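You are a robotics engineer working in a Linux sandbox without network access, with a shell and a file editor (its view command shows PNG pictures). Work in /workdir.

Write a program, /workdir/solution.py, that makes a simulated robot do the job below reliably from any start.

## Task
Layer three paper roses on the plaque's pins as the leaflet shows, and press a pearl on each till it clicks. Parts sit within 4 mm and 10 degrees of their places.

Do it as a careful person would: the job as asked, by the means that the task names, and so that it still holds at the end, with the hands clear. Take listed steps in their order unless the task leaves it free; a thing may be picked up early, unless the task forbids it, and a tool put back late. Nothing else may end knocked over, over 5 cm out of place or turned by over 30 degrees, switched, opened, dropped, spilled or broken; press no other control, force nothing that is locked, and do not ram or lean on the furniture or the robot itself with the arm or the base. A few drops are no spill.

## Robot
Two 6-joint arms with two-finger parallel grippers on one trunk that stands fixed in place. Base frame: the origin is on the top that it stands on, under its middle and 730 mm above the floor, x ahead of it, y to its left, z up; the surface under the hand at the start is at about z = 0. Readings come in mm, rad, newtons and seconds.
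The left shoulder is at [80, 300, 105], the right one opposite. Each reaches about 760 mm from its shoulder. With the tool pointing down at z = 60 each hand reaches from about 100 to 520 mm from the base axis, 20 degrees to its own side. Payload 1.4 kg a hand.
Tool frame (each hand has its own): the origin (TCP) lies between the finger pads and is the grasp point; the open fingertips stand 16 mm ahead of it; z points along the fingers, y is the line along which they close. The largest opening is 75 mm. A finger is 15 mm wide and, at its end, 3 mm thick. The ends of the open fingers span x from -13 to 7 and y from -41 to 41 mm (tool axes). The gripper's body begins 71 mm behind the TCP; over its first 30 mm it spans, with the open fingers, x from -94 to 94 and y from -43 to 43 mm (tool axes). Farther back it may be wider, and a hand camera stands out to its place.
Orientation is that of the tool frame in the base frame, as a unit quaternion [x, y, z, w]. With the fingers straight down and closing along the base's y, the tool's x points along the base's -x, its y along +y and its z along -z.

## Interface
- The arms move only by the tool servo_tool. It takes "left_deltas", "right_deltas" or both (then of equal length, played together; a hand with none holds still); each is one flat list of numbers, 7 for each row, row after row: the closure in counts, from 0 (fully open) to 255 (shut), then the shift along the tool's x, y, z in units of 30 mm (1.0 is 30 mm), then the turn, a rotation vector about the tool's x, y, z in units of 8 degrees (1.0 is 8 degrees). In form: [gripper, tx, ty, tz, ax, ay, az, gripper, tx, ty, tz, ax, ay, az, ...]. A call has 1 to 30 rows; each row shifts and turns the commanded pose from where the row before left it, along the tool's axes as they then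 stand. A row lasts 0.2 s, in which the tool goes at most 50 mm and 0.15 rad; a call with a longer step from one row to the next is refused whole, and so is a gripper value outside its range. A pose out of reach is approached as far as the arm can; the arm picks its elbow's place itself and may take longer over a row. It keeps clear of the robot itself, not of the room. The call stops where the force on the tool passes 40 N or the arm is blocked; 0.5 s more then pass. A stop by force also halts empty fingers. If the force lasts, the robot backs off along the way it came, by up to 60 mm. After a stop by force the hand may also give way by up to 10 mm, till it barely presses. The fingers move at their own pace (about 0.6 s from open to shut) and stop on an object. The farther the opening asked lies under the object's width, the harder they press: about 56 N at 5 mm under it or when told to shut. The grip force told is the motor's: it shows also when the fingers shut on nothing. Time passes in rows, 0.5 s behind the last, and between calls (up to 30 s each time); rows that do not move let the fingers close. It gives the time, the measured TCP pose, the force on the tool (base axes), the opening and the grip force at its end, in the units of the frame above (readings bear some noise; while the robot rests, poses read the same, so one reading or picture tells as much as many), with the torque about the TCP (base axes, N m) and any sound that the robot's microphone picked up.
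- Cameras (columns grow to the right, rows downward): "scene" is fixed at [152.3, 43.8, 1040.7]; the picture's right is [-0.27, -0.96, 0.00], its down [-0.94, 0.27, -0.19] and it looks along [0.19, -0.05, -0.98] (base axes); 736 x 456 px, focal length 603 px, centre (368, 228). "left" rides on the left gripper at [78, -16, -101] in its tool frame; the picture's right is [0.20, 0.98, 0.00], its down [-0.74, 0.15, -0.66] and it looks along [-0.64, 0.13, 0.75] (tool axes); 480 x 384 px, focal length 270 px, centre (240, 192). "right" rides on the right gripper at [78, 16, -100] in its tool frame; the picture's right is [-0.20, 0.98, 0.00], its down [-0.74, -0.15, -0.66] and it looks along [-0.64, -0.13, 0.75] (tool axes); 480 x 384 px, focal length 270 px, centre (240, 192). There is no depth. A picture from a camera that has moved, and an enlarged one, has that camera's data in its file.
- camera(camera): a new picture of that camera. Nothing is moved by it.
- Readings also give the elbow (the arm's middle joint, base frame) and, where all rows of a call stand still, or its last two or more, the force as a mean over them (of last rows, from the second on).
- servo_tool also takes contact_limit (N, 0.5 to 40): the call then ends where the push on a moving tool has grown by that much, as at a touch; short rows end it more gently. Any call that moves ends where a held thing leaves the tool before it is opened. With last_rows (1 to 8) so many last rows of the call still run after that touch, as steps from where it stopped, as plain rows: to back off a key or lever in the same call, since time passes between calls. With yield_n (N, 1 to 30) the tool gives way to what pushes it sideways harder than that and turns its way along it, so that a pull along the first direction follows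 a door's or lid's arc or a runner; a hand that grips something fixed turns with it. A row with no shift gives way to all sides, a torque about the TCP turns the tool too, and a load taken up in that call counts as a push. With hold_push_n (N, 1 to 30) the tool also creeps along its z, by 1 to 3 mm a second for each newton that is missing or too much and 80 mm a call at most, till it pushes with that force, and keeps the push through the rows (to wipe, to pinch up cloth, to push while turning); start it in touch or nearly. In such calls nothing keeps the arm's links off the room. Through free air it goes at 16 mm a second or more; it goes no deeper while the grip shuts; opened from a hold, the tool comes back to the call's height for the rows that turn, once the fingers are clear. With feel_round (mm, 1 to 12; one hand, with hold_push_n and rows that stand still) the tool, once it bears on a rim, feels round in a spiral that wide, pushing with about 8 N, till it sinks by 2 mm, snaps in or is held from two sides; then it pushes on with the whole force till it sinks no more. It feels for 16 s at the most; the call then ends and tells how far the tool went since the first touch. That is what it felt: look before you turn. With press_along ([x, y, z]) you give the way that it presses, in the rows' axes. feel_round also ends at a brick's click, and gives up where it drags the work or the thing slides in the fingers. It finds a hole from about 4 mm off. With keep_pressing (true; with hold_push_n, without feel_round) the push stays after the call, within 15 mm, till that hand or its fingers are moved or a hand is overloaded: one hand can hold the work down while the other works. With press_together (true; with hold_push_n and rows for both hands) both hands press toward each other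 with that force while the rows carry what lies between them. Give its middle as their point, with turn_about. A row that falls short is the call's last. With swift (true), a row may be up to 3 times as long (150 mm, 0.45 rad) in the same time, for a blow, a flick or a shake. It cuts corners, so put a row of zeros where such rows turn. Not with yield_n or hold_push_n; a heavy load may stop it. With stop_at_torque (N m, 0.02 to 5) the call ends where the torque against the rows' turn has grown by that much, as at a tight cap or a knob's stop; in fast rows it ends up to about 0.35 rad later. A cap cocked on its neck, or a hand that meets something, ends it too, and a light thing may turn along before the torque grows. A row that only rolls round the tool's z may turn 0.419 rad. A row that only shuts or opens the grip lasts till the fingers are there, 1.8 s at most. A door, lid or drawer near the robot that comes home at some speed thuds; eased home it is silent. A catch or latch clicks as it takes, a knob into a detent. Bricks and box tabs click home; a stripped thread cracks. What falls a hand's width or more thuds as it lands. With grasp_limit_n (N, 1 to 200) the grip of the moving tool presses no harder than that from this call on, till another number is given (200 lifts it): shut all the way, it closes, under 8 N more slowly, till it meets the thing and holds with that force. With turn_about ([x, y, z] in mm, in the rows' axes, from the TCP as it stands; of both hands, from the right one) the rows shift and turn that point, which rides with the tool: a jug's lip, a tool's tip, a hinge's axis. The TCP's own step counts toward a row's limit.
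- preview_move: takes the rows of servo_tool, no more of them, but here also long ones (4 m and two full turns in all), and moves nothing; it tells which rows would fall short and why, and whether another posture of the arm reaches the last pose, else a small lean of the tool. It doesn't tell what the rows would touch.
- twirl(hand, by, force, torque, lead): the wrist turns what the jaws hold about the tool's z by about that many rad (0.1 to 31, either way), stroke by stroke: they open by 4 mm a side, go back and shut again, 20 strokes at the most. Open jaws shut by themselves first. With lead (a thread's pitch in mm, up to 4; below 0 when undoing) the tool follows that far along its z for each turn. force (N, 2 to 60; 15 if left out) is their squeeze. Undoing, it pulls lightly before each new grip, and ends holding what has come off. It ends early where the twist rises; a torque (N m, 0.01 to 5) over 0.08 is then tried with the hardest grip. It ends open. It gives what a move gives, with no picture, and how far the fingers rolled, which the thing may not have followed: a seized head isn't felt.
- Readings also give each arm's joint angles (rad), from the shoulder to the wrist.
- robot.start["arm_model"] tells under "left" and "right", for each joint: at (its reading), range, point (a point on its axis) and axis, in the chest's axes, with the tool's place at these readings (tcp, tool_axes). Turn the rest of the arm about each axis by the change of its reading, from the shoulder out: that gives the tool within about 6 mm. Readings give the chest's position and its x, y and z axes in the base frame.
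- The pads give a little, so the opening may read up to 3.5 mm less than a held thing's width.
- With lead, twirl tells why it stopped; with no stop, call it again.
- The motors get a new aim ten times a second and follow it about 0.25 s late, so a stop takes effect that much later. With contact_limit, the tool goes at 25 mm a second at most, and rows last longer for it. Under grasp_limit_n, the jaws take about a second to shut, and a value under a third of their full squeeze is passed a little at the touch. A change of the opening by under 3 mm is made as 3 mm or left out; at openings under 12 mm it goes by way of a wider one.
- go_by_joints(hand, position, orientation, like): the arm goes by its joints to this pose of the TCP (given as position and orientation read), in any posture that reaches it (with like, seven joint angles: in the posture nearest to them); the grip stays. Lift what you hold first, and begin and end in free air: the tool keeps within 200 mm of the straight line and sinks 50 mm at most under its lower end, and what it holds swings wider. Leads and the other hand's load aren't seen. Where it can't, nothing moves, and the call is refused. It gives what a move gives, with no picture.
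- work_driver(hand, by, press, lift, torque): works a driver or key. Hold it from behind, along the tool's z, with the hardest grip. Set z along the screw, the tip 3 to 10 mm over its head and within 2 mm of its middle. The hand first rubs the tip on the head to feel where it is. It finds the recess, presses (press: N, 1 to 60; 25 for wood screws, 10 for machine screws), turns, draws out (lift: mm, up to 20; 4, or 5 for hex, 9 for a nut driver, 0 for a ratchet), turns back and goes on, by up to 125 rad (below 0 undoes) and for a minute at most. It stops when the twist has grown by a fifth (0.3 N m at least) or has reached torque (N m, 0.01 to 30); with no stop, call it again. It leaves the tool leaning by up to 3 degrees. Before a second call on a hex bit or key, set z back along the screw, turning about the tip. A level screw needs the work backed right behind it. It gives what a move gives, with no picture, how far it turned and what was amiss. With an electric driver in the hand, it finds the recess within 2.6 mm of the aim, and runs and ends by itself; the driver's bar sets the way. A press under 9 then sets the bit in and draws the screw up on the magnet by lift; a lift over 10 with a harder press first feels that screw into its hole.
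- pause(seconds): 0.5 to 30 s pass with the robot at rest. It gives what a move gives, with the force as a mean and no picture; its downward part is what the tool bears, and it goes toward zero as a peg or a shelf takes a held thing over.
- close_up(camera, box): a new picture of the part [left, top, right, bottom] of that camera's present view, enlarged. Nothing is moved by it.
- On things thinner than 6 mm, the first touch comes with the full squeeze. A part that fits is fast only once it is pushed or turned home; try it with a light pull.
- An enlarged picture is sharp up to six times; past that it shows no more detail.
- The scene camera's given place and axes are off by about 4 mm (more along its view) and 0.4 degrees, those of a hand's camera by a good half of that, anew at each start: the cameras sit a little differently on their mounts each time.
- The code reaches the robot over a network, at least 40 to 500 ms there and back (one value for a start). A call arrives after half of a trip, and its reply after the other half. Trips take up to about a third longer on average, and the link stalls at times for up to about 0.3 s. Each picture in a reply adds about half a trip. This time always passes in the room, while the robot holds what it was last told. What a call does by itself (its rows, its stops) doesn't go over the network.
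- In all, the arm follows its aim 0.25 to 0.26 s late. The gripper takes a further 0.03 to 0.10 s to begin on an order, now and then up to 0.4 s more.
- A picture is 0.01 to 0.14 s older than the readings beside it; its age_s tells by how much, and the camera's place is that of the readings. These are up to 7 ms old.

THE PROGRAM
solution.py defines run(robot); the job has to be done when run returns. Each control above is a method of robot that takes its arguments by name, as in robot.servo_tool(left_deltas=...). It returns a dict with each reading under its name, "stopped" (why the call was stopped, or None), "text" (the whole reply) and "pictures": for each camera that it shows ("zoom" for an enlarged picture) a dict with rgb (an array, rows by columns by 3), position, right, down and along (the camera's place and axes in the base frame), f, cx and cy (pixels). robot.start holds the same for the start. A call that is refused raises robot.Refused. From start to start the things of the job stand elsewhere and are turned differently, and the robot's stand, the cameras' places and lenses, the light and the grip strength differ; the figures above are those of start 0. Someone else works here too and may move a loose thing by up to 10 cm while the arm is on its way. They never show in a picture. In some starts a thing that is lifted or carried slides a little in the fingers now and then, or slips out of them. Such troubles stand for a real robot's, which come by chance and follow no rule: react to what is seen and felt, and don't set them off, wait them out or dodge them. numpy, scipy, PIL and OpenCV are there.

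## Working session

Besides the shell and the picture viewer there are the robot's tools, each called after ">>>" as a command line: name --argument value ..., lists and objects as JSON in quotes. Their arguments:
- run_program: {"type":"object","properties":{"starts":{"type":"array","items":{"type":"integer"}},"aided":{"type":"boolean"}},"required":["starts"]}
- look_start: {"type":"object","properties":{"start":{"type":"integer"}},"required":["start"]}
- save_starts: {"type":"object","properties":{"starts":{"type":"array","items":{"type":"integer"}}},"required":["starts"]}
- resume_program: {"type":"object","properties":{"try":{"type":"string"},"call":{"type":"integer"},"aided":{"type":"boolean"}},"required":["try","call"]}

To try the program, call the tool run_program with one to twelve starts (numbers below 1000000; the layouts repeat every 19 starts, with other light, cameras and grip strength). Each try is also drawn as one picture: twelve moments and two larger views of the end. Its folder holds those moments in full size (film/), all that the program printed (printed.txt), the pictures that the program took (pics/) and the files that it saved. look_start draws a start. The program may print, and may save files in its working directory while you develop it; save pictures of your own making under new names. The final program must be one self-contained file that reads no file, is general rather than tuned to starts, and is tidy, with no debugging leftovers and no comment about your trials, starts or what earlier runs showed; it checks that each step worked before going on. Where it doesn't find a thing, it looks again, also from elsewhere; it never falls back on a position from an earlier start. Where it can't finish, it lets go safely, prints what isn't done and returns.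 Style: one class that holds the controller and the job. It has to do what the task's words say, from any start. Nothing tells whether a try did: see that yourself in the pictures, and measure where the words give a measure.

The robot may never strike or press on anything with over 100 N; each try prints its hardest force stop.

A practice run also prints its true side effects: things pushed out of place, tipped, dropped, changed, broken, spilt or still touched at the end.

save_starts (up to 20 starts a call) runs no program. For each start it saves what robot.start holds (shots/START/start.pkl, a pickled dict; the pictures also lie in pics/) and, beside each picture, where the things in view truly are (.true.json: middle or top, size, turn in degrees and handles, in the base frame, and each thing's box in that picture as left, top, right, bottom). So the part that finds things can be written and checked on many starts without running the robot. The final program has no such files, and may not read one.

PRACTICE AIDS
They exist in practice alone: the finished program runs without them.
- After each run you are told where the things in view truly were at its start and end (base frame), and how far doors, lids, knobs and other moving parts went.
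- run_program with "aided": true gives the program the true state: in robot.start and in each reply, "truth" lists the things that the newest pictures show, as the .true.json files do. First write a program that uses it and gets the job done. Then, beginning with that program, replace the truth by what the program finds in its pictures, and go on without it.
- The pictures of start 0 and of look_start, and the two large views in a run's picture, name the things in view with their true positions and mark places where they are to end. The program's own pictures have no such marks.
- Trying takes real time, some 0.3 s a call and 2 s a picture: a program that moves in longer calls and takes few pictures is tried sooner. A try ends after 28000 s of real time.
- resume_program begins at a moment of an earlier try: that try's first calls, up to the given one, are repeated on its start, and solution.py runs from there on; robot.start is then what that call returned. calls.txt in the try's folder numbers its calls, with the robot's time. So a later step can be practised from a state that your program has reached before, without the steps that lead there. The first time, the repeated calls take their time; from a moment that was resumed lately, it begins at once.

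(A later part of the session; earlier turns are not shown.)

>>> run_program --starts '[6,13,14,16,18,12,8,10,25,32,901,903]'

```text
start 6: the program ran to its end; ended at 1814 s after 1027 calls; force stops 0; side effects: none; picture: runs/022_start6/film.png
truly, at the start (base frame, mm): green leaf layer middle [180.0, -213.0, 16.0], turned 51.0 degrees; green leaf layer middle [408.0, -89.0, 16.0], turned -46.0 degrees; large pink petal layer middle [338.0, -258.0, 16.0], turned -139.0 degrees; large yellow petal layer middle [266.0, 470.0, 16.0], turned 14.0 degrees; large teal petal layer middle [414.0, 120.0, 16.0], turned 113.0 degrees; medium pink petal layer middle [256.0, 315.0, 16.0], turned 133.0 degrees; medium yellow petal layer middle [420.0, -177.0, 16.0], turned 67.0 degrees; medium teal petal layer middle [354.0, 380.0, 16.0], turned -128.0 degrees; small pink petal layer middle [423.0, 184.0, 16.0], turned -111.0 degrees; small yellow petal layer middle [330.0, 227.0, 16.0], turned 4.0 degrees; small teal petal layer middle [289.0, -131.0, 16.0], turned 167.0 degrees; pearl cap middle [414.0, -5.0, 16.0], turned 140.0 degrees; pearl cap middle [331.0, -61.0, 16.0], turned 139.0 degrees; pearl cap middle [426.0, 277.0, 16.0], turned 73.0 degrees; wooden heart middle [399.0, -360.0, 9.0], turned -75.0 degrees; teal t-shirt middle [238.0, -400.0, 33.0], its own corners (two of the hem, then the upper outer ends) [[159.0, -347.0, 2.0], [334.0, -327.0, 5.0], [305.0, -395.0, 1.0], [216.0, -403.0, 1.0]], the middle of its top edge [302.0, -417.0, 2.0], 18% lying open
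truly, at the end (base frame, mm): green leaf layer middle [241.0, 173.0, 30.0], turned -7.0 degrees; green leaf layer middle [241.0, 28.0, 30.0], turned 30.0 degrees; green leaf layer middle [253.0, 101.0, 30.0], turned 30.0 degrees; large pink petal layer middle [241.0, 173.0, 36.0], turned -38.0 degrees; large yellow petal layer middle [254.0, 101.0, 36.0], turned -73.0 degrees; large teal petal layer middle [241.0, 29.0, 36.0], turned 125.0 degrees; medium pink petal layer middle [241.0, 173.0, 41.0], turned 65.0 degrees; medium yellow petal layer middle [254.0, 100.0, 41.0], turned 111.0 degrees; medium teal petal layer middle [241.0, 29.0, 41.0], turned 154.0 degrees; small pink petal layer middle [241.0, 173.0, 47.0], turned -70.0 degrees; small yellow petal layer middle [253.0, 100.0, 47.0], turned -24.0 degrees; small teal petal layer middle [242.0, 28.0, 47.0], turned -174.0 degrees; pearl cap middle [242.0, 29.0, 55.0], turned 104.0 degrees; pearl cap middle [254.0, 101.0, 55.0], turned -122.0 degrees; pearl cap middle [242.0, 173.0, 55.0], turned -16.0 degrees; teal t-shirt middle [238.0, -400.0, 33.0], its own corners (two of the hem, then the upper outer ends) [[159.0, -347.0, 2.0], [334.0, -327.0, 5.0], [305.0, -395.0, 1.0], [216.0, -403.0, 1.0]], the middle of its top edge [302.0, -417.0, 2.0], 18% lying open
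The pink rose is done.
The yellow rose is done.
The teal rose is done.

start 13: the program ran to its end; ended at 1517 s after 1109 calls; force stops 0; side effects: none; picture: runs/022_start13/film.png
truly, at the start (base frame, mm): green leaf layer middle [465.0, 201.0, 16.0], turned -3.0 degrees; green leaf layer middle [309.0, -355.0, 16.0], turned -117.0 degrees; green leaf layer middle [471.0, -307.0, 16.0], turned -29.0 degrees; large pink petal layer middle [140.0, -208.0, 7.0], turned -169.0 degrees; large yellow petal layer middle [185.0, 162.0, 7.0], turned -160.0 degrees; large teal petal layer middle [480.0, 88.0, 16.0], turned 65.0 degrees; medium pink petal layer middle [387.0, 118.0, 16.0], turned -129.0 degrees; medium yellow petal layer middle [513.0, -407.0, 16.0], turned 30.0 degrees; medium teal petal layer middle [340.0, 274.0, 16.0], turned 140.0 degrees; small pink petal layer middle [508.0, -144.0, 16.0], turned -156.0 degrees; small yellow petal layer middle [459.0, -164.0, 16.0], turned 3.0 degrees; small teal petal layer middle [342.0, -258.0, 16.0], turned 1.0 degrees; pearl cap middle [427.0, -48.0, 16.0], turned -176.0 degrees; pearl cap middle [465.0, -212.0, 16.0], turned -101.0 degrees; pearl cap middle [549.0, -314.0, 7.0], turned -135.0 degrees; brown project board middle [380.0, -100.0, 5.0], turned -90.0 degrees
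truly, at the end (base frame, mm): green leaf layer middle [341.0, -172.0, 30.0], turned -74.0 degrees; green leaf layer middle [341.0, -29.0, 30.0], turned -61.0 degrees; green leaf layer middle [353.0, -101.0, 30.0], turned 6.0 degrees; large pink petal layer middle [341.0, -29.0, 36.0], turned -179.0 degrees; large yellow petal layer middle [353.0, -101.0, 36.0], turned -164.0 degrees; large teal petal layer middle [341.0, -172.0, 36.0], turned 16.0 degrees; medium pink petal layer middle [341.0, -28.0, 41.0], turned -150.0 degrees; medium yellow petal layer middle [353.0, -100.0, 41.0], turned 76.0 degrees; medium teal petal layer middle [341.0, -172.0, 41.0], turned 67.0 degrees; small pink petal layer middle [341.0, -29.0, 47.0], turned -32.0 degrees; small yellow petal layer middle [353.0, -100.0, 47.0], turned 20.0 degrees; small teal petal layer middle [341.0, -172.0, 47.0], turned 14.0 degrees; pearl cap middle [342.0, -172.0, 55.0], turned 122.0 degrees; pearl cap middle [342.0, -28.0, 55.0], turned 27.0 degrees; pearl cap middle [354.0, -100.0, 55.0], turned 142.0 degrees; teal t-shirt middle [338.0, -600.0, 33.0], its own corners (two of the hem, then the upper outer ends) [[259.0, -547.0, 2.0], [434.0, -527.0, 5.0], [405.0, -595.0, 1.0], [316.0, -603.0, 1.0]], the middle of its top edge [402.0, -617.0, 2.0], 18% lying open
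The pink rose is done.
The yellow rose is done.
The teal rose is done.

start 14: the program ran to its end; ended at 1468 s after 1064 calls; force stops 0; side effects: none; picture: runs/022_start14/film.png
truly, at the start (base frame, mm): green leaf layer middle [475.0, 285.0, 16.0], turned 126.0 degrees; green leaf layer middle [267.0, -322.0, 16.0], turned 94.0 degrees; green leaf layer middle [455.0, -190.0, 16.0], turned 164.0 degrees; large pink petal layer middle [343.0, -278.0, 16.0], turned 102.0 degrees; large yellow petal layer middle [184.0, 257.0, 7.0], turned 113.0 degrees; large teal petal layer middle [477.0, 174.0, 16.0], turned 2.0 degrees; medium pink petal layer middle [347.0, 172.0, 16.0], turned 71.0 degrees; medium yellow petal layer middle [269.0, -215.0, 16.0], turned -74.0 degrees; medium teal petal layer middle [256.0, 269.0, 16.0], turned -113.0 degrees; small pink petal layer middle [502.0, -4.0, 16.0], turned 31.0 degrees; small yellow petal layer middle [526.0, -99.0, 16.0], turned 123.0 degrees; small teal petal layer middle [377.0, -220.0, 16.0], turned -142.0 degrees; pearl cap middle [551.0, 180.0, 7.0], turned -16.0 degrees; pearl cap middle [501.0, 123.0, 16.0], turned 88.0 degrees; pearl cap middle [519.0, -197.0, 16.0], turned 135.0 degrees; wooden heart middle [499.0, -460.0, 9.0], turned -75.0 degrees
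truly, at the end (base frame, mm): green leaf layer middle [342.0, 73.0, 30.0], turned 86.0 degrees; green leaf layer middle [342.0, -72.0, 30.0], turned 140.0 degrees; green leaf layer middle [353.0, 0.0, 30.0], turned -162.0 degrees; large pink petal layer middle [342.0, 72.0, 36.0], turned 153.0 degrees; large yellow petal layer middle [353.0, 1.0, 36.0], turned 108.0 degrees; large teal petal layer middle [342.0, -71.0, 36.0], turned -32.0 degrees; medium pink petal layer middle [341.0, 73.0, 41.0], turned 61.0 degrees; medium yellow petal layer middle [353.0, 0.0, 41.0], turned -51.0 degrees; medium teal petal layer middle [341.0, -72.0, 41.0], turned -128.0 degrees; small pink petal layer middle [341.0, 73.0, 47.0], turned 28.0 degrees; small yellow petal layer middle [354.0, 0.0, 47.0], turned 149.0 degrees; small teal petal layer middle [341.0, -72.0, 47.0], turned -114.0 degrees; pearl cap middle [354.0, 0.0, 55.0], turned -112.0 degrees; pearl cap middle [342.0, 72.0, 55.0], turned 20.0 degrees; pearl cap middle [342.0, -72.0, 55.0], turned -31.0 degrees; teal t-shirt middle [338.0, -500.0, 33.0], its own corners (two of the hem, then the upper outer ends) [[259.0, -447.0, 2.0], [434.0, -427.0, 5.0], [405.0, -495.0, 1.0], [316.0, -503.0, 1.0]], the middle of its top edge [402.0, -517.0, 2.0], 18% lying open
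The pink rose is done.
The yellow rose is done.
The teal rose is done.

start 16: the program ran to its end; ended at 1842 s after 1250 calls; force stops 0; side effects: none; picture: runs/022_start16/film.png
truly, at the start (base frame, mm): green leaf layer middle [250.0, 364.0, 16.0], turned -56.0 degrees; green leaf layer middle [331.0, -331.0, 16.0], turned -57.0 degrees; green leaf layer middle [460.0, -127.0, 16.0], turned -8.0 degrees; large pink petal layer middle [495.0, -285.0, 16.0], turned -42.0 degrees; large yellow petal layer middle [449.0, 349.0, 16.0], turned 148.0 degrees; large teal petal layer middle [477.0, 209.0, 16.0], turned 96.0 degrees; medium pink petal layer middle [514.0, 91.0, 16.0], turned -146.0 degrees; medium yellow petal layer middle [158.0, -62.0, 7.0], turned 124.0 degrees; medium teal petal layer middle [315.0, 261.0, 16.0], turned 139.0 degrees; small pink petal layer middle [525.0, -22.0, 16.0], turned 166.0 degrees; small yellow petal layer middle [463.0, 144.0, 16.0], turned 8.0 degrees; small teal petal layer middle [342.0, -173.0, 16.0], turned 56.0 degrees; pearl cap middle [398.0, 198.0, 16.0], turned 6.0 degrees; pearl cap middle [522.0, -76.0, 16.0], turned 142.0 degrees; pearl cap middle [469.0, -223.0, 16.0], turned -145.0 degrees; wooden heart middle [499.0, -460.0, 9.0], turned -75.0 degrees
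truly, at the end (base frame, mm): green leaf layer middle [342.0, 72.0, 30.0], turned -115.0 degrees; green leaf layer middle [354.0, 1.0, 30.0], turned -9.0 degrees; green leaf layer middle [341.0, -72.0, 30.0], turned 3.0 degrees; large pink petal layer middle [342.0, 72.0, 36.0], turned 12.0 degrees; large yellow petal layer middle [354.0, 1.0, 36.0], turned 93.0 degrees; large teal petal layer middle [342.0, -72.0, 36.0], turned 53.0 degrees; medium pink petal layer middle [342.0, 73.0, 41.0], turned -163.0 degrees; medium yellow petal layer middle [354.0, 0.0, 41.0], turned 100.0 degrees; medium teal petal layer middle [253.0, 184.0, 16.0], turned -87.0 degrees; small pink petal layer middle [342.0, 72.0, 47.0], turned -118.0 degrees; small yellow petal layer middle [354.0, 1.0, 47.0], turned -35.0 degrees; small teal petal layer middle [342.0, -173.0, 16.0], turned 56.0 degrees; pearl cap middle [342.0, 72.0, 55.0], turned 55.0 degrees; pearl cap middle [520.0, -78.0, 16.0], turned -134.0 degrees; pearl cap middle [354.0, 0.0, 55.0], turned 19.0 degrees; teal t-shirt middle [338.0, -500.0, 33.0], its own corners (two of the hem, then the upper outer ends) [[259.0, -447.0, 2.0], [434.0, -427.0, 5.0], [405.0, -495.0, 1.0], [316.0, -503.0, 1.0]], the middle of its top edge [402.0, -517.0, 2.0], 18% lying open
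Giving up the medium petal layer of the teal rose: it can't be taken.
The pink rose is done.
The yellow rose is done.
Not done on the teal rose: medium petal layer, small petal layer, pearl.

start 18: the program ran to its end; ended at 1711 s after 1053 calls; force stops 0; side effects: none; picture: runs/022_start18/film.png
truly, at the start (base frame, mm): green leaf layer middle [441.0, 389.0, 12.0], turned -169.0 degrees; green leaf layer middle [201.0, -94.0, 8.0], turned -69.0 degrees; green leaf layer middle [476.0, -133.0, 16.0], turned 80.0 degrees; large pink petal layer middle [446.0, -262.0, 16.0], turned 86.0 degrees; large yellow petal layer middle [212.0, 330.0, 12.0], turned -108.0 degrees; large teal petal layer middle [496.0, 223.0, 16.0], turned -36.0 degrees; medium pink petal layer middle [374.0, 228.0, 16.0], turned 109.0 degrees; medium yellow petal layer middle [210.0, 70.0, 9.0], turned 69.0 degrees; medium teal petal layer middle [234.0, 159.0, 16.0], turned 43.0 degrees; small pink petal layer middle [526.0, 159.0, 16.0], turned -178.0 degrees; small yellow petal layer middle [482.0, 119.0, 16.0], turned -49.0 degrees; pearl cap middle [503.0, 12.0, 16.0], turned 104.0 degrees; pearl cap middle [425.0, 145.0, 16.0], turned 78.0 degrees; pearl cap middle [555.0, -20.0, 9.0], turned -5.0 degrees; wooden heart middle [499.0, -460.0, 9.0], turned -75.0 degrees; teal t-shirt middle [338.0, -500.0, 33.0], its own corners (two of the hem, then the upper outer ends) [[259.0, -447.0, 2.0], [434.0, -427.0, 5.0], [405.0, -495.0, 1.0], [316.0, -503.0, 1.0]], the middle of its top edge [402.0, -517.0, 2.0], 18% lying open
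truly, at the end (base frame, mm): green leaf layer middle [341.0, 72.0, 30.0], turned 65.0 degrees; green leaf layer middle [354.0, 0.0, 30.0], turned -10.0 degrees; green leaf layer middle [342.0, -72.0, 30.0], turned 98.0 degrees; large pink petal layer middle [341.0, 72.0, 36.0], turned 129.0 degrees; large yellow petal layer middle [354.0, 0.0, 36.0], turned -78.0 degrees; large teal petal layer middle [342.0, -71.0, 36.0], turned -78.0 degrees; medium pink petal layer middle [342.0, 72.0, 41.0], turned 79.0 degrees; medium yellow petal layer middle [354.0, 0.0, 41.0], turned 19.0 degrees; medium teal petal layer middle [342.0, -72.0, 41.0], turned -107.0 degrees; small pink petal layer middle [341.0, 72.0, 47.0], turned 113.0 degrees; small yellow petal layer middle [353.0, 1.0, 47.0], turned 168.0 degrees; small teal petal layer middle [342.0, -73.0, 47.0], turned -62.0 degrees; pearl cap middle [342.0, -72.0, 55.0], turned -124.0 degrees; pearl cap middle [342.0, 72.0, 55.0], turned -63.0 degrees; pearl cap middle [354.0, 0.0, 55.0], turned 35.0 degrees; teal t-shirt middle [338.0, -500.0, 33.0], its own corners (two of the hem, then the upper outer ends) [[259.0, -447.0, 2.0], [434.0, -427.0, 5.0], [405.0, -495.0, 1.0], [316.0, -503.0, 1.0]], the middle of its top edge [402.0, -517.0, 2.0], 18% lying open
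The pink rose is done.
The yellow rose is done.
The teal rose is done.

start 12: the program ran to its end; ended at 1833 s after 1170 calls; force stops 0; side effects: none; picture: runs/022_start12/film.png
truly, at the start (base frame, mm): green leaf layer middle [417.0, 291.0, 11.0], turned -153.0 degrees; green leaf layer middle [208.0, -82.0, 11.0], turned -100.0 degrees; green leaf layer middle [458.0, -249.0, 16.0], turned -84.0 degrees; large pink petal layer middle [413.0, -366.0, 16.0], turned 83.0 degrees; large yellow petal layer middle [308.0, 58.0, 16.0], turned -98.0 degrees; large teal petal layer middle [451.0, 17.0, 16.0], turned 76.0 degrees; medium pink petal layer middle [510.0, -122.0, 16.0], turned 16.0 degrees; medium yellow petal layer middle [474.0, -344.0, 16.0], turned 92.0 degrees; medium teal petal layer middle [531.0, 152.0, 16.0], turned 159.0 degrees; small pink petal layer middle [537.0, 1.0, 16.0], turned -124.0 degrees; small yellow petal layer middle [376.0, 76.0, 16.0], turned -150.0 degrees; small teal petal layer middle [509.0, -187.0, 16.0], turned -66.0 degrees; pearl cap middle [420.0, 76.0, 16.0], turned 178.0 degrees; pearl cap middle [529.0, -285.0, 16.0], turned 111.0 degrees; pearl cap middle [436.0, -142.0, 16.0], turned -162.0 degrees; brown project board middle [380.0, -100.0, 5.0], turned -90.0 degrees
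truly, at the end (base frame, mm): green leaf layer middle [341.0, -172.0, 30.0], turned 48.0 degrees; green leaf layer middle [353.0, -101.0, 30.0], turned -69.0 degrees; green leaf layer middle [342.0, -29.0, 30.0], turned -52.0 degrees; large pink petal layer middle [341.0, -29.0, 36.0], turned 135.0 degrees; large yellow petal layer middle [353.0, -101.0, 36.0], turned -136.0 degrees; large teal petal layer middle [342.0, -173.0, 36.0], turned 48.0 degrees; medium pink petal layer middle [341.0, -29.0, 41.0], turned 38.0 degrees; medium yellow petal layer middle [353.0, -100.0, 41.0], turned 134.0 degrees; medium teal petal layer middle [341.0, -172.0, 41.0], turned 91.0 degrees; small pink petal layer middle [342.0, -29.0, 47.0], turned -166.0 degrees; small yellow petal layer middle [353.0, -100.0, 47.0], turned 72.0 degrees; small teal petal layer middle [341.0, -172.0, 47.0], turned 46.0 degrees; pearl cap middle [342.0, -172.0, 55.0], turned -45.0 degrees; pearl cap middle [354.0, -100.0, 55.0], turned -42.0 degrees; pearl cap middle [342.0, -28.0, 55.0], turned -60.0 degrees; teal t-shirt middle [338.0, -600.0, 33.0], its own corners (two of the hem, then the upper outer ends) [[259.0, -547.0, 2.0], [434.0, -527.0, 5.0], [405.0, -595.0, 1.0], [316.0, -603.0, 1.0]], the middle of its top edge [402.0, -617.0, 2.0], 18% lying open
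The pink rose is done.
The yellow rose is done.
The teal rose is done.

start 8: the program ran to its end; ended at 1464 s after 951 calls; force stops 0; side effects: none; picture: runs/022_start8/film.png
truly, at the start (base frame, mm): green leaf layer middle [455.0, -90.0, 16.0], turned 164.0 degrees; large pink petal layer middle [495.0, -229.0, 16.0], turned 82.0 degrees; large yellow petal layer middle [257.0, 281.0, 16.0], turned 124.0 degrees; large teal petal layer middle [420.0, 329.0, 16.0], turned 7.0 degrees; medium pink petal layer middle [525.0, 320.0, 16.0], turned -61.0 degrees; medium yellow petal layer middle [347.0, -258.0, 16.0], turned -169.0 degrees; medium teal petal layer middle [326.0, 490.0, 9.0], turned -104.0 degrees; small pink petal layer middle [526.0, -116.0, 16.0], turned -141.0 degrees; small yellow petal layer middle [420.0, 168.0, 16.0], turned 80.0 degrees; small teal petal layer middle [470.0, 106.0, 16.0], turned 103.0 degrees; pearl cap middle [459.0, 225.0, 16.0], turned -40.0 degrees; pearl cap middle [526.0, 247.0, 16.0], turned -29.0 degrees; pearl cap middle [431.0, 25.0, 16.0], turned 92.0 degrees; teal t-shirt middle [338.0, -400.0, 33.0], its own corners (two of the hem, then the upper outer ends) [[259.0, -347.0, 2.0], [434.0, -327.0, 5.0], [405.0, -395.0, 1.0], [316.0, -403.0, 1.0]], the middle of its top edge [402.0, -417.0, 2.0], 18% lying open; wooden heart middle [499.0, -360.0, 9.0], turned -75.0 degrees; brown project board middle [380.0, 100.0, 5.0], turned -90.0 degrees
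truly, at the end (base frame, mm): green leaf layer middle [342.0, 173.0, 30.0], turned 27.0 degrees; green leaf layer middle [342.0, 28.0, 30.0], turned 117.0 degrees; green leaf layer middle [354.0, 100.0, 30.0], turned -173.0 degrees; large pink petal layer middle [341.0, 172.0, 36.0], turned 143.0 degrees; large yellow petal layer middle [353.0, 101.0, 36.0], turned 97.0 degrees; large teal petal layer middle [342.0, 28.0, 36.0], turned -34.0 degrees; medium pink petal layer middle [342.0, 173.0, 41.0], turned -116.0 degrees; medium yellow petal layer middle [353.0, 100.0, 41.0], turned -105.0 degrees; medium teal petal layer middle [342.0, 28.0, 41.0], turned 119.0 degrees; small pink petal layer middle [341.0, 173.0, 47.0], turned -84.0 degrees; small yellow petal layer middle [353.0, 100.0, 47.0], turned 66.0 degrees; small teal petal layer middle [342.0, 29.0, 47.0], turned 161.0 degrees; pearl cap middle [342.0, 172.0, 55.0], turned -4.0 degrees; pearl cap middle [354.0, 100.0, 55.0], turned -6.0 degrees; pearl cap middle [342.0, 28.0, 55.0], turned -12.0 degrees; teal t-shirt middle [338.0, -400.0, 33.0], its own corners (two of the hem, then the upper outer ends) [[259.0, -347.0, 2.0], [434.0, -327.0, 5.0], [405.0, -395.0, 1.0], [316.0, -403.0, 1.0]], the middle of its top edge [402.0, -417.0, 2.0], 18% lying open
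The pink rose is done.
The yellow rose is done.
The teal rose is done.

start 10: the program ran to its end; ended at 1292 s after 906 calls; force stops 0; side effects: none; picture: runs/022_start10/film.png
truly, at the start (base frame, mm): green leaf layer middle [414.0, 242.0, 16.0], turned 48.0 degrees; green leaf layer middle [373.0, -440.0, 16.0], turned 33.0 degrees; green leaf layer middle [393.0, -268.0, 16.0], turned -58.0 degrees; large pink petal layer middle [470.0, -374.0, 16.0], turned 141.0 degrees; large yellow petal layer middle [185.0, 193.0, 7.0], turned 39.0 degrees; large teal petal layer middle [530.0, 80.0, 16.0], turned -177.0 degrees; medium pink petal layer middle [447.0, 74.0, 16.0], turned -13.0 degrees; medium yellow petal layer middle [232.0, -257.0, 16.0], turned -56.0 degrees; medium teal petal layer middle [531.0, 144.0, 16.0], turned -21.0 degrees; small pink petal layer middle [427.0, -103.0, 16.0], turned -68.0 degrees; small yellow petal layer middle [477.0, -58.0, 16.0], turned 162.0 degrees; small teal petal layer middle [505.0, -217.0, 16.0], turned 64.0 degrees; pearl cap middle [559.0, -283.0, 9.0], turned -28.0 degrees; pearl cap middle [530.0, -179.0, 16.0], turned 137.0 degrees; pearl cap middle [488.0, 129.0, 16.0], turned 1.0 degrees; brown project board middle [380.0, -100.0, 5.0], turned -90.0 degrees
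truly, at the end (base frame, mm): green leaf layer middle [341.0, -172.0, 30.0], turned -26.0 degrees; green leaf layer middle [353.0, -101.0, 30.0], turned 87.0 degrees; green leaf layer middle [342.0, -28.0, 30.0], turned -25.0 degrees; large pink petal layer middle [342.0, -28.0, 36.0], turned 173.0 degrees; large yellow petal layer middle [353.0, -100.0, 36.0], turned 33.0 degrees; large teal petal layer middle [341.0, -172.0, 36.0], turned 122.0 degrees; medium pink petal layer middle [342.0, -28.0, 41.0], turned -31.0 degrees; medium yellow petal layer middle [354.0, -101.0, 41.0], turned -17.0 degrees; medium teal petal layer middle [342.0, -173.0, 41.0], turned -84.0 degrees; small pink petal layer middle [342.0, -29.0, 47.0], turned -65.0 degrees; small yellow petal layer middle [353.0, -100.0, 47.0], turned 45.0 degrees; small teal petal layer middle [341.0, -172.0, 47.0], turned -3.0 degrees; pearl cap middle [354.0, -100.0, 55.0], turned -173.0 degrees; pearl cap middle [342.0, -28.0, 55.0], turned 19.0 degrees; pearl cap middle [342.0, -172.0, 55.0], turned -17.0 degrees; teal t-shirt middle [338.0, -600.0, 33.0], its own corners (two of the hem, then the upper outer ends) [[259.0, -547.0, 2.0], [434.0, -527.0, 5.0], [405.0, -595.0, 1.0], [316.0, -603.0, 1.0]], the middle of its top edge [402.0, -617.0, 2.0], 18% lying open
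The pink rose is done.
The yellow rose is done.
The teal rose is done.

start 25: the program ran to its end; ended at 1578 s after 1129 calls; force stops 0; side effects: none; picture: runs/022_start25/film.png
truly, at the start (base frame, mm): green leaf layer middle [177.0, 464.0, 16.0], turned 110.0 degrees; green leaf layer middle [180.0, -213.0, 16.0], turned 51.0 degrees; green leaf layer middle [408.0, -89.0, 16.0], turned -46.0 degrees; large pink petal layer middle [338.0, -258.0, 16.0], turned -139.0 degrees; large yellow petal layer middle [266.0, 470.0, 16.0], turned 14.0 degrees; large teal petal layer middle [414.0, 120.0, 16.0], turned 113.0 degrees; medium pink petal layer middle [256.0, 315.0, 16.0], turned 133.0 degrees; medium yellow petal layer middle [420.0, -177.0, 16.0], turned 67.0 degrees; medium teal petal layer middle [354.0, 380.0, 16.0], turned -128.0 degrees; small pink petal layer middle [423.0, 184.0, 16.0], turned -111.0 degrees; small yellow petal layer middle [330.0, 227.0, 16.0], turned 4.0 degrees; small teal petal layer middle [289.0, -131.0, 16.0], turned 167.0 degrees; pearl cap middle [414.0, -5.0, 16.0], turned 140.0 degrees; pearl cap middle [331.0, -61.0, 16.0], turned 139.0 degrees; pearl cap middle [426.0, 277.0, 16.0], turned 73.0 degrees; wooden heart middle [399.0, -360.0, 9.0], turned -75.0 degrees
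truly, at the end (base frame, mm): green leaf layer middle [241.0, 172.0, 30.0], turned -1.0 degrees; green leaf layer middle [242.0, 28.0, 30.0], turned 119.0 degrees; green leaf layer middle [254.0, 100.0, 30.0], turned 7.0 degrees; large pink petal layer middle [241.0, 172.0, 36.0], turned -38.0 degrees; large yellow petal layer middle [254.0, 101.0, 36.0], turned -127.0 degrees; large teal petal layer middle [241.0, 28.0, 36.0], turned 125.0 degrees; medium pink petal layer middle [242.0, 173.0, 41.0], turned 59.0 degrees; medium yellow petal layer middle [254.0, 100.0, 41.0], turned 110.0 degrees; medium teal petal layer middle [242.0, 28.0, 41.0], turned 153.0 degrees; small pink petal layer middle [242.0, 173.0, 47.0], turned 131.0 degrees; small yellow petal layer middle [253.0, 101.0, 47.0], turned -24.0 degrees; small teal petal layer middle [242.0, 28.0, 47.0], turned -175.0 degrees; pearl cap middle [415.0, -3.0, 16.0], turned 58.0 degrees; pearl cap middle [129.0, -32.0, 16.0], turned 106.0 degrees; pearl cap middle [242.0, 172.0, 55.0], turned -19.0 degrees; wall plaque middle [230.0, 100.0, 31.0], turned -90.0 degrees
Giving up the pearl of the yellow rose: the arm can't get there.
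Giving up the pearl of the teal rose: the arm can't get there.
The right hand lets go where it is: the arm can't get there.
The pink rose is done.
Not done on the yellow rose: pearl.
Not done on the teal rose: pearl.

start 32: the program ran to its end; ended at 1494 s after 1089 calls; force stops 0; side effects: none; picture: runs/022_start32/film.png
truly, at the start (base frame, mm): green leaf layer middle [465.0, 201.0, 16.0], turned -3.0 degrees; green leaf layer middle [309.0, -355.0, 16.0], turned -117.0 degrees; green leaf layer middle [471.0, -307.0, 16.0], turned -29.0 degrees; large pink petal layer middle [140.0, -208.0, 7.0], turned -169.0 degrees; large yellow petal layer middle [185.0, 162.0, 7.0], turned -160.0 degrees; large teal petal layer middle [480.0, 88.0, 16.0], turned 65.0 degrees; medium pink petal layer middle [387.0, 118.0, 16.0], turned -129.0 degrees; medium yellow petal layer middle [513.0, -407.0, 16.0], turned 30.0 degrees; medium teal petal layer middle [340.0, 274.0, 16.0], turned 140.0 degrees; small pink petal layer middle [508.0, -144.0, 16.0], turned -156.0 degrees; small yellow petal layer middle [459.0, -164.0, 16.0], turned 3.0 degrees; small teal petal layer middle [342.0, -258.0, 16.0], turned 1.0 degrees; pearl cap middle [427.0, -48.0, 16.0], turned -176.0 degrees; pearl cap middle [465.0, -212.0, 16.0], turned -101.0 degrees; pearl cap middle [549.0, -314.0, 7.0], turned -135.0 degrees; brown project board middle [380.0, -100.0, 5.0], turned -90.0 degrees
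truly, at the end (base frame, mm): green leaf layer middle [341.0, -173.0, 30.0], turned -74.0 degrees; green leaf layer middle [341.0, -29.0, 30.0], turned -61.0 degrees; green leaf layer middle [353.0, -101.0, 30.0], turned 25.0 degrees; large pink petal layer middle [341.0, -29.0, 36.0], turned 180.0 degrees; large yellow petal layer middle [354.0, -101.0, 36.0], turned -164.0 degrees; large teal petal layer middle [341.0, -173.0, 36.0], turned 15.0 degrees; medium pink petal layer middle [342.0, -28.0, 41.0], turned -148.0 degrees; medium yellow petal layer middle [353.0, -100.0, 41.0], turned 76.0 degrees; medium teal petal layer middle [341.0, -173.0, 41.0], turned 68.0 degrees; small pink petal layer middle [341.0, -29.0, 47.0], turned -32.0 degrees; small yellow petal layer middle [354.0, -101.0, 47.0], turned 19.0 degrees; small teal petal layer middle [341.0, -173.0, 47.0], turned 19.0 degrees; pearl cap middle [354.0, -100.0, 55.0], turned -175.0 degrees; pearl cap middle [342.0, -28.0, 55.0], turned -8.0 degrees; pearl cap middle [342.0, -172.0, 55.0], turned -76.0 degrees; teal t-shirt middle [338.0, -600.0, 33.0], its own corners (two of the hem, then the upper outer ends) [[259.0, -547.0, 2.0], [434.0, -527.0, 5.0], [405.0, -595.0, 1.0], [316.0, -603.0, 1.0]], the middle of its top edge [402.0, -617.0, 2.0], 18% lying open
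The pink rose is done.
The yellow rose is done.
The teal rose is done.

start 901: the program ran to its end; ended at 2220 s after 1015 calls; force stops 0; side effects: none; picture: runs/022_start901/film.png
truly, at the start (base frame, mm): green leaf layer middle [282.0, -221.0, 16.0], turned 89.0 degrees; green leaf layer middle [455.0, -90.0, 16.0], turned 164.0 degrees; large pink petal layer middle [495.0, -229.0, 16.0], turned 82.0 degrees; large yellow petal layer middle [257.0, 281.0, 16.0], turned 124.0 degrees; large teal petal layer middle [420.0, 329.0, 16.0], turned 7.0 degrees; medium pink petal layer middle [525.0, 320.0, 16.0], turned -61.0 degrees; medium yellow petal layer middle [347.0, -258.0, 16.0], turned -169.0 degrees; medium teal petal layer middle [326.0, 490.0, 9.0], turned -104.0 degrees; small pink petal layer middle [526.0, -116.0, 16.0], turned -141.0 degrees; small yellow petal layer middle [420.0, 168.0, 16.0], turned 80.0 degrees; small teal petal layer middle [470.0, 106.0, 16.0], turned 103.0 degrees; pearl cap middle [459.0, 225.0, 16.0], turned -40.0 degrees; pearl cap middle [526.0, 247.0, 16.0], turned -29.0 degrees; pearl cap middle [431.0, 25.0, 16.0], turned 92.0 degrees; teal t-shirt middle [338.0, -400.0, 33.0], its own corners (two of the hem, then the upper outer ends) [[259.0, -347.0, 2.0], [434.0, -327.0, 5.0], [405.0, -395.0, 1.0], [316.0, -403.0, 1.0]], the middle of its top edge [402.0, -417.0, 2.0], 18% lying open; wooden heart middle [499.0, -360.0, 9.0], turned -75.0 degrees
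truly, at the end (base frame, mm): green leaf layer middle [341.0, 172.0, 30.0], turned 63.0 degrees; green leaf layer middle [353.0, 100.0, 30.0], turned -19.0 degrees; green leaf layer middle [418.0, -103.0, 16.0], turned 162.0 degrees; large pink petal layer middle [341.0, 172.0, 36.0], turned 143.0 degrees; large yellow petal layer middle [353.0, 100.0, 36.0], turned 153.0 degrees; large teal petal layer middle [387.0, 311.0, 16.0], turned 62.0 degrees; medium pink petal layer middle [341.0, 172.0, 41.0], turned -116.0 degrees; medium yellow petal layer middle [353.0, 100.0, 41.0], turned 142.0 degrees; medium teal petal layer middle [323.0, 493.0, 8.0], turned -104.0 degrees; small pink petal layer middle [341.0, 172.0, 47.0], turned -78.0 degrees; small yellow petal layer middle [353.0, 101.0, 47.0], turned 66.0 degrees; pearl cap middle [458.0, 222.0, 16.0], turned -124.0 degrees; pearl cap middle [525.0, 244.0, 16.0], turned -113.0 degrees; pearl cap middle [423.0, 25.0, 16.0], turned -174.0 degrees; wall plaque middle [329.0, 100.0, 31.0], turned -90.0 degrees; brown project board middle [380.0, 100.0, 5.0], turned -90.0 degrees
Giving up the leaf layer of the teal rose: the fingers have missed it.

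start 903: the program ran to its end; ended at 1728 s after 1152 calls; force stops 0; side effects: none; picture: runs/022_start903/film.png
truly, at the start (base frame, mm): green leaf layer middle [414.0, 242.0, 16.0], turned 48.0 degrees; green leaf layer middle [373.0, -440.0, 16.0], turned 33.0 degrees; green leaf layer middle [393.0, -268.0, 16.0], turned -58.0 degrees; large pink petal layer middle [470.0, -374.0, 16.0], turned 141.0 degrees; large yellow petal layer middle [185.0, 193.0, 7.0], turned 39.0 degrees; large teal petal layer middle [530.0, 80.0, 16.0], turned -177.0 degrees; medium pink petal layer middle [447.0, 74.0, 16.0], turned -13.0 degrees; medium yellow petal layer middle [232.0, -257.0, 16.0], turned -56.0 degrees; medium teal petal layer middle [531.0, 144.0, 16.0], turned -21.0 degrees; small pink petal layer middle [427.0, -103.0, 16.0], turned -68.0 degrees; small yellow petal layer middle [477.0, -58.0, 16.0], turned 162.0 degrees; small teal petal layer middle [505.0, -217.0, 16.0], turned 64.0 degrees; pearl cap middle [559.0, -283.0, 9.0], turned -28.0 degrees; pearl cap middle [530.0, -179.0, 16.0], turned 137.0 degrees; pearl cap middle [488.0, 129.0, 16.0], turned 1.0 degrees; brown project board middle [380.0, -100.0, 5.0], turned -90.0 degrees
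truly, at the end (base frame, mm): green leaf layer middle [356.0, -101.0, 30.0], turned 17.0 degrees; green leaf layer middle [343.0, -29.0, 30.0], turned 97.0 degrees; green leaf layer middle [345.0, -173.0, 30.0], turned -34.0 degrees; large pink petal layer middle [344.0, -30.0, 36.0], turned 173.0 degrees; large yellow petal layer middle [356.0, -101.0, 36.0], turned 32.0 degrees; large teal petal layer middle [345.0, -173.0, 36.0], turned 122.0 degrees; medium pink petal layer middle [344.0, -30.0, 41.0], turned -61.0 degrees; medium yellow petal layer middle [357.0, -102.0, 41.0], turned 60.0 degrees; medium teal petal layer middle [345.0, -173.0, 41.0], turned -88.0 degrees; small pink petal layer middle [343.0, -29.0, 47.0], turned 56.0 degrees; small yellow petal layer middle [356.0, -101.0, 47.0], turned 45.0 degrees; small teal petal layer middle [345.0, -174.0, 47.0], turned 101.0 degrees; pearl cap middle [559.0, -283.0, 9.0], turned -28.0 degrees; pearl cap middle [528.0, -181.0, 16.0], turned -140.0 degrees; pearl cap middle [489.0, 126.0, 16.0], turned -83.0 degrees; wall plaque middle [333.0, -101.0, 31.0], turned -89.0 degrees
```

```bash
cd /workdir; for d in runs/022_*; do echo "== $d: trouble $(grep -c TROUBLE $d/out.txt) holds $(grep -c '  hold' $d/out.txt) sunk $(grep -c sunk $d/out.txt)"; grep TROUBLE $d/out.txt | sed 's/^\[[^]]*\]//' | cut -c1-150 | sort | uniq -c | sort -rn | head -6; done
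```

```text
== runs/022_start10: trouble 0 holds 15 sunk 15
== runs/022_start12: trouble 0 holds 15 sunk 15
== runs/022_start13: trouble 2 holds 22 sunk 15
      1  TROUBLE RuntimeError('the fingers have missed it') ['grip', 'grip']
      1  TROUBLE RuntimeError("it doesn't sit straight in the fingers") ['grip_upright']
== runs/022_start14: trouble 0 holds 17 sunk 15
== runs/022_start16: trouble 2 holds 14 sunk 14
      1  TROUBLE RuntimeError('it has slid in the fingers') ['thread']
      1  TROUBLE RuntimeError("it doesn't go on its pin") ['thread']
== runs/022_start18: trouble 3 holds 16 sunk 15
      3  TROUBLE RuntimeError('the fingers have missed it') ['grip_upright', 'grip', 'grip']
== runs/022_start25: trouble 49 holds 22 sunk 13
     47  TROUBLE RuntimeError("the arm can't get there") ['free', 'put_down', 'put_down', 'travel', 'go', 'pass_through', 'follow', 'play_aims']
      1  TROUBLE RuntimeError("the arm can't get there") ['put_down', 'put_down', 'travel', 'go', 'pass_through', 'follow', 'play_aims']
      1  TROUBLE RuntimeError("it doesn't sit straight in the fingers") ['grip_upright']
== runs/022_start32: trouble 4 holds 18 sunk 17
      2  TROUBLE RuntimeError('the fingers have missed it') ['grip', 'grip']
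      1  TROUBLE RuntimeError('it has slid in the fingers') ['thread']
      1  TROUBLE RuntimeError("it doesn't go on its pin") ['thread']
== runs/022_start6: trouble 8 holds 19 sunk 16
      6  TROUBLE RuntimeError("the arm can't get there") ['free', 'put_down', 'put_down', 'go', 'pass_through', 'follow', 'play_aims']
      1  TROUBLE RuntimeError('it has slid in the fingers') ['thread']
      1  TROUBLE RuntimeError("the arm can't get there") ['put_down', 'put_down', 'go', 'pass_through', 'follow', 'play_aims']
== runs/022_start8: trouble 1 holds 17 sunk 15
      1  TROUBLE RuntimeError('it has slid in the fingers') ['thread']
== runs/022_start901: trouble 11 holds 10 sunk 8
      7  TROUBLE RuntimeError('the fingers have missed it') ['grip', 'grip']
      2  TROUBLE TypeError("unsupported operand type(s) for -: 'NoneType' and 'float'") ['leg', 'chain']
      2  TROUBLE RuntimeError('stopped in row 4 (left hand): the held thing left the tool; the commanded pose is now the measured one') ['put_down', 'put_down
== runs/022_start903: trouble 8 holds 12 sunk 12
      3  TROUBLE RuntimeError('the fingers have missed it') ['grip', 'grip']
      2  TROUBLE RuntimeError('the fingers have missed it') ['grip']
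      2  TROUBLE RuntimeError("the arm can't get there") ['travel', 'go', 'pass_through', 'follow', 'play_aims']
      1  TROUBLE RuntimeError('the fingers have missed it') ['grip_upright', 'grip', 'grip']
```

```bash
cd /workdir && awk '/===== medium 2/,/===== small 0/' runs/022_start16/out.txt | cut -c1-200 | head -60
```

```text
[484   645] ===== medium 2
[484   645] plan medium teal [325.1 270.8  16. ] tilt 0 az -180 n1 q[1.   0.97 0.   0.  ] | left head -10 (bear -9 r 269) lean 0 end 0 crowd 0.0 1.5s
[490   660]   inspect True medium teal [325.1 271.1  16. ] tilt 0 az 0 n2 q[1.   0.98 0.   0.  ]
[492   667]   grip opening 34.7
[492   667]   put_down
[501   679]    found medium teal [264.1 196.2  16. ] tilt 0 az 0 n1 q[0.98 0.99 0.   0.  ] 
[501   679]   put at [264.25 196.45  16.77]
[501   679] plan medium teal [264.1 196.2  16. ] tilt 0 az 0 n1 q[0.98 0.99 0.   0.  ] | left head -30 (bear -29 r 235) lean 0 end 0 crowd 0.0 1.5s
[505   685]   inspect True medium teal [264.1 196.2  16. ] tilt 0 az 0 n2 q[0.99 0.98 0.   0.  ]
[508   694]   grip opening 35.1
[508   694]   put_down
[517   704]    found medium teal [264.8 194.6  16. ] tilt 0 az 0 n1 q[0.98 0.99 0.   0.  ] 
[517   704]   put at [265.32 195.31  16.21]
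[517   704] plan medium teal [264.8 194.6  16. ] tilt 0 az 0 n1 q[0.98 0.99 0.   0.  ] | left head -30 (bear -30 r 236) lean 0 end 0 crowd 0.0 1.6s
[521   711]   inspect True medium teal [264.8 194.6  16. ] tilt 0 az 180 n2 q[0.98 0.99 0.   0.  ]
[523   717]   grip opening 34.7
[523   717]   put_down
[531   726]    found medium teal [263.7 194.5  16. ] tilt 0 az 0 n1 q[0.99 1.   0.   0.  ] 
[531   726]   put at [264.35 196.19  16.76]
[531   726] plan medium teal [263.7 194.5  16. ] tilt 0 az 0 n1 q[0.99 1.   0.   0.  ] | left head -30 (bear -30 r 235) lean 0 end 0 crowd 0.0 1.3s
[535   732]   inspect True medium teal [263.7 194.6  16. ] tilt 0 az -0 n2 q[0.98 0.99 0.   0.  ]
[539   742]   grip opening 35.1
[539   742]   put_down
[547   750]    found medium teal [264.8 195.5  16. ] tilt 0 az 180 n1 q[0.98 0.99 0.   0.  ] 
[547   750]   put at [265.19 196.    17.03]
[547   750] plan medium teal [264.8 195.5  16. ] tilt 0 az 180 n1 q[0.98 0.99 0.   0.  ] | left head -70 (bear -29 r 236) lean 0 end 0 crowd 0.0 1.1s
[551   759]   inspect True medium teal [264.9 195.6  16. ] tilt 0 az 180 n2 q[0.98 0.98 0.   0.  ]
[554   767]   grip opening 34.7
[554   767]   put_down
[563   780]    found medium teal [264.6 194.6  16. ] tilt 0 az 0 n1 q[0.99 0.98 0.   0.  ] 
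[563   780]   put at [264.42 196.14  16.52]
[563   780] plan medium teal [264.6 194.6  16. ] tilt 0 az 0 n1 q[0.99 0.98 0.   0.  ] | left head 20 (bear -30 r 236) lean 0 end 0 crowd 0.0 0.9s
[567   788]   inspect True medium teal [264.9 194.9  16. ] tilt 0 az -180 n2 q[0.99 0.98 0.   0.  ]
[571   797]   grip opening 35.5
[571   797]   put_down
[581   812]    found medium teal [264.2 195.9  16. ] tilt 0 az 0 n1 q[1.   0.98 0.   0.  ] 
[581   812]   put at [265.03 195.21  16.89]
[581   812] plan medium teal [264.2 195.9  16. ] tilt 0 az 0 n1 q[1.   0.98 0.   0.  ] | left head -30 (bear -29 r 235) lean 16 end 16 crowd 0.0 0.9s
[585   820]   inspect True medium teal [264.2 195.9  16. ] tilt 0 az 0 n2 q[0.99 0.98 0.   0.  ]
[588   828]   grip opening 34.7
[588   828]   put_down
[596   836]    found medium teal [264.4 194.   16. ] tilt 0 az 0 n1 q[1.   0.98 0.   0.  ] 
[596   836]   put at [264.77 196.12  16.85]
[596   836] plan medium teal [264.4 194.   16. ] tilt 0 az 0 n1 q[1.   0.98 0.   0.  ] | left head 20 (bear -30 r 236) lean 0 end 0 crowd 0.0 0.7s
[600   845]   inspect True medium teal [264.2 194.   16. ] tilt 0 az 0 n2 q[0.99 0.98 0.   0.  ]
[602   851]   grip opening 35.5
[602   851]   put_down
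[610   863]    found medium teal [264.2 194.9  16. ] tilt 0 az -180 n1 q[1.   0.97 0.   0.  ] 
[610   863]   put at [263.79 195.    15.89]
[610   863] plan medium teal [264.2 194.9  16. ] tilt 0 az -180 n1 q[1.   0.97 0.   0.  ] | left head -80 (bear -30 r 235) lean 36 end 36 crowd 0.0 1.0s
[614   873]   inspect True medium teal [265.  194.1  16. ] tilt 0 az -0 n2 q[1.   0.98 0.   0.  ]
[616   879]   grip opening 34.7
[616   879]   put_down
[624   891]    found medium teal [289.6 196.   16. ] tilt 0 az -0 n1 q[1.   0.98 0.   0.  ] 
[624   891]   put at [290.16 195.35  16.83]
[624   891] plan medium teal [289.6 196.   16. ] tilt 0 az -0 n1 q[1.   0.98 0.   0.  ] | left head 10 (bear -27 r 257) lean 8 end 8 crowd 0.0 0.7s
[628   900]   inspect True medium teal [289.2 196.1  16. ] tilt 0 az -0 n2 q[0.99 0.97 0.   0.  ]
[631   908]   grip opening 34.7
[631   908]   put_down
[639   919]    found medium teal [264.5 193.8  16. ] tilt 0 az 0 n1 q[0.99 0.97 0.   0.  ] 
```

```bash
cd /workdir && awk '/===== pearl 1/,/===== pearl 2/' runs/022_start25/out.txt | cut -c1-260 | head -40
```

```text
[927  1275] ===== pearl 1
[927  1275] plan pearl white [319.2 -49.7  15.9] tilt 90 az -46 n1 q[0.99 0.97 0.   0.86] | right head 130 (bear 41 r 366) lean 40 end -40 crowd 0.0 0.2s
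[933  1292]   inspect True pearl white [320.8 -47.8  15.9] tilt 90 az -40 n1 q[0.99 0.52 0.   0.83]
[935  1298]   grip opening 12.7
[935  1298]   put_down
[936  1304]    !! servo_tool None ["right hand out of reach, approached as far as the arm can: row 25 (row 25: the arm would meet the robot's body; short by 10.0 mm and 0.0 rad)"]
[936  1304] TROUBLE RuntimeError("the arm can't get there") ['put_down', 'put_down', 'travel', 'go', 'pass_through', 'follow', 'play_aims']
[939  1308]   put_down
[940  1309]    !! servo_tool None ["right hand out of reach, approached as far as the arm can: row 2 (row 2: the arm would meet the robot's body; short by 11.0 mm and 0.0 rad)"]
[940  1309] TROUBLE RuntimeError("the arm can't get there") ['free', 'put_down', 'put_down', 'travel', 'go', 'pass_through', 'follow', 'play_aims']
[943  1314]   put_down
[944  1315]    !! servo_tool None ["right hand out of reach, approached as far as the arm can: row 2 (row 2: the arm would meet the robot's body; short by 6.0 mm and 0.0 rad)"]
[944  1315] TROUBLE RuntimeError("the arm can't get there") ['free', 'put_down', 'put_down', 'travel', 'go', 'pass_through', 'follow', 'play_aims']
[947  1319]   put_down
[948  1320]    !! servo_tool None ["right hand out of reach, approached as far as the arm can: row 2 (row 2: the arm would meet the robot's body; short by 8.0 mm and 0.0 rad)"]
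[948  1320] TROUBLE RuntimeError("the arm can't get there") ['free', 'put_down', 'put_down', 'travel', 'go', 'pass_through', 'follow', 'play_aims']
[951  1325]   put_down
[952  1327]    !! servo_tool None ["right hand out of reach, approached as far as the arm can: row 2 (row 2: the arm would meet the robot's body; short by 4.0 mm and 0.0 rad)"]
[952  1327] TROUBLE RuntimeError("the arm can't get there") ['free', 'put_down', 'put_down', 'travel', 'go', 'pass_through', 'follow', 'play_aims']
[955  1331]   put_down
[956  1332]    !! servo_tool None ["right hand out of reach, approached as far as the arm can: row 2 (row 2: the arm would meet the robot's body; short by 6.0 mm and 0.0 rad)"]
[956  1332] TROUBLE RuntimeError("the arm can't get there") ['free', 'put_down', 'put_down', 'travel', 'go', 'pass_through', 'follow', 'play_aims']
[959  1337]   put_down
[960  1338]    !! servo_tool None ["right hand out of reach, approached as far as the arm can: row 2 (row 2: the arm would meet the robot's body; short by 5.0 mm and 0.0 rad)"]
[960  1338] TROUBLE RuntimeError("the arm can't get there") ['free', 'put_down', 'put_down', 'travel', 'go', 'pass_through', 'follow', 'play_aims']
[963  1342]   put_down
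[964  1344]    !! servo_tool None ["right hand out of reach, approached as far as the arm can: row 2 (row 2: the arm would meet the robot's body; short by 6.0 mm and 0.0 rad)"]
[964  1344] TROUBLE RuntimeError("the arm can't get there") ['free', 'put_down', 'put_down', 'travel', 'go', 'pass_through', 'follow', 'play_aims']
[967  1348]   put_down
[968  1349]    !! servo_tool None ["right hand out of reach, approached as far as the arm can: row 2 (row 2: the arm would meet the robot's body; short by 7.0 mm and 0.0 rad)"]
[968  1349] TROUBLE RuntimeError("the arm can't get there") ['free', 'put_down', 'put_down', 'travel', 'go', 'pass_through', 'follow', 'play_aims']
[971  1354]   put_down
[972  1355]    !! servo_tool None ["right hand out of reach, approached as far as the arm can: row 2 (row 2: the arm would meet the robot's body; short by 6.0 mm and 0.0 rad)"]
[972  1355] TROUBLE RuntimeError("the arm can't get there") ['free', 'put_down', 'put_down', 'travel', 'go', 'pass_through', 'follow', 'play_aims']
[975  1359]   put_down
[976  1360]    !! servo_tool None ["right hand out of reach, approached as far as the arm can: row 2 (row 2: the arm would meet the robot's body; short by 7.0 mm and 0.0 rad)"]
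[976  1360] TROUBLE RuntimeError("the arm can't get there") ['free', 'put_down', 'put_down', 'travel', 'go', 'pass_through', 'follow', 'play_aims']
[979  1365]   put_down
[980  1366]    !! servo_tool None ["right hand out of reach, approached as far as the arm can: row 2 (row 2: the arm would meet the robot's body; short by 6.0 mm and 0.0 rad)"]
[980  1366] TROUBLE RuntimeError("the arm can't get there") ['free', 'put_down', 'put_down', 'travel', 'go', 'pass_through', 'follow', 'play_aims']
```

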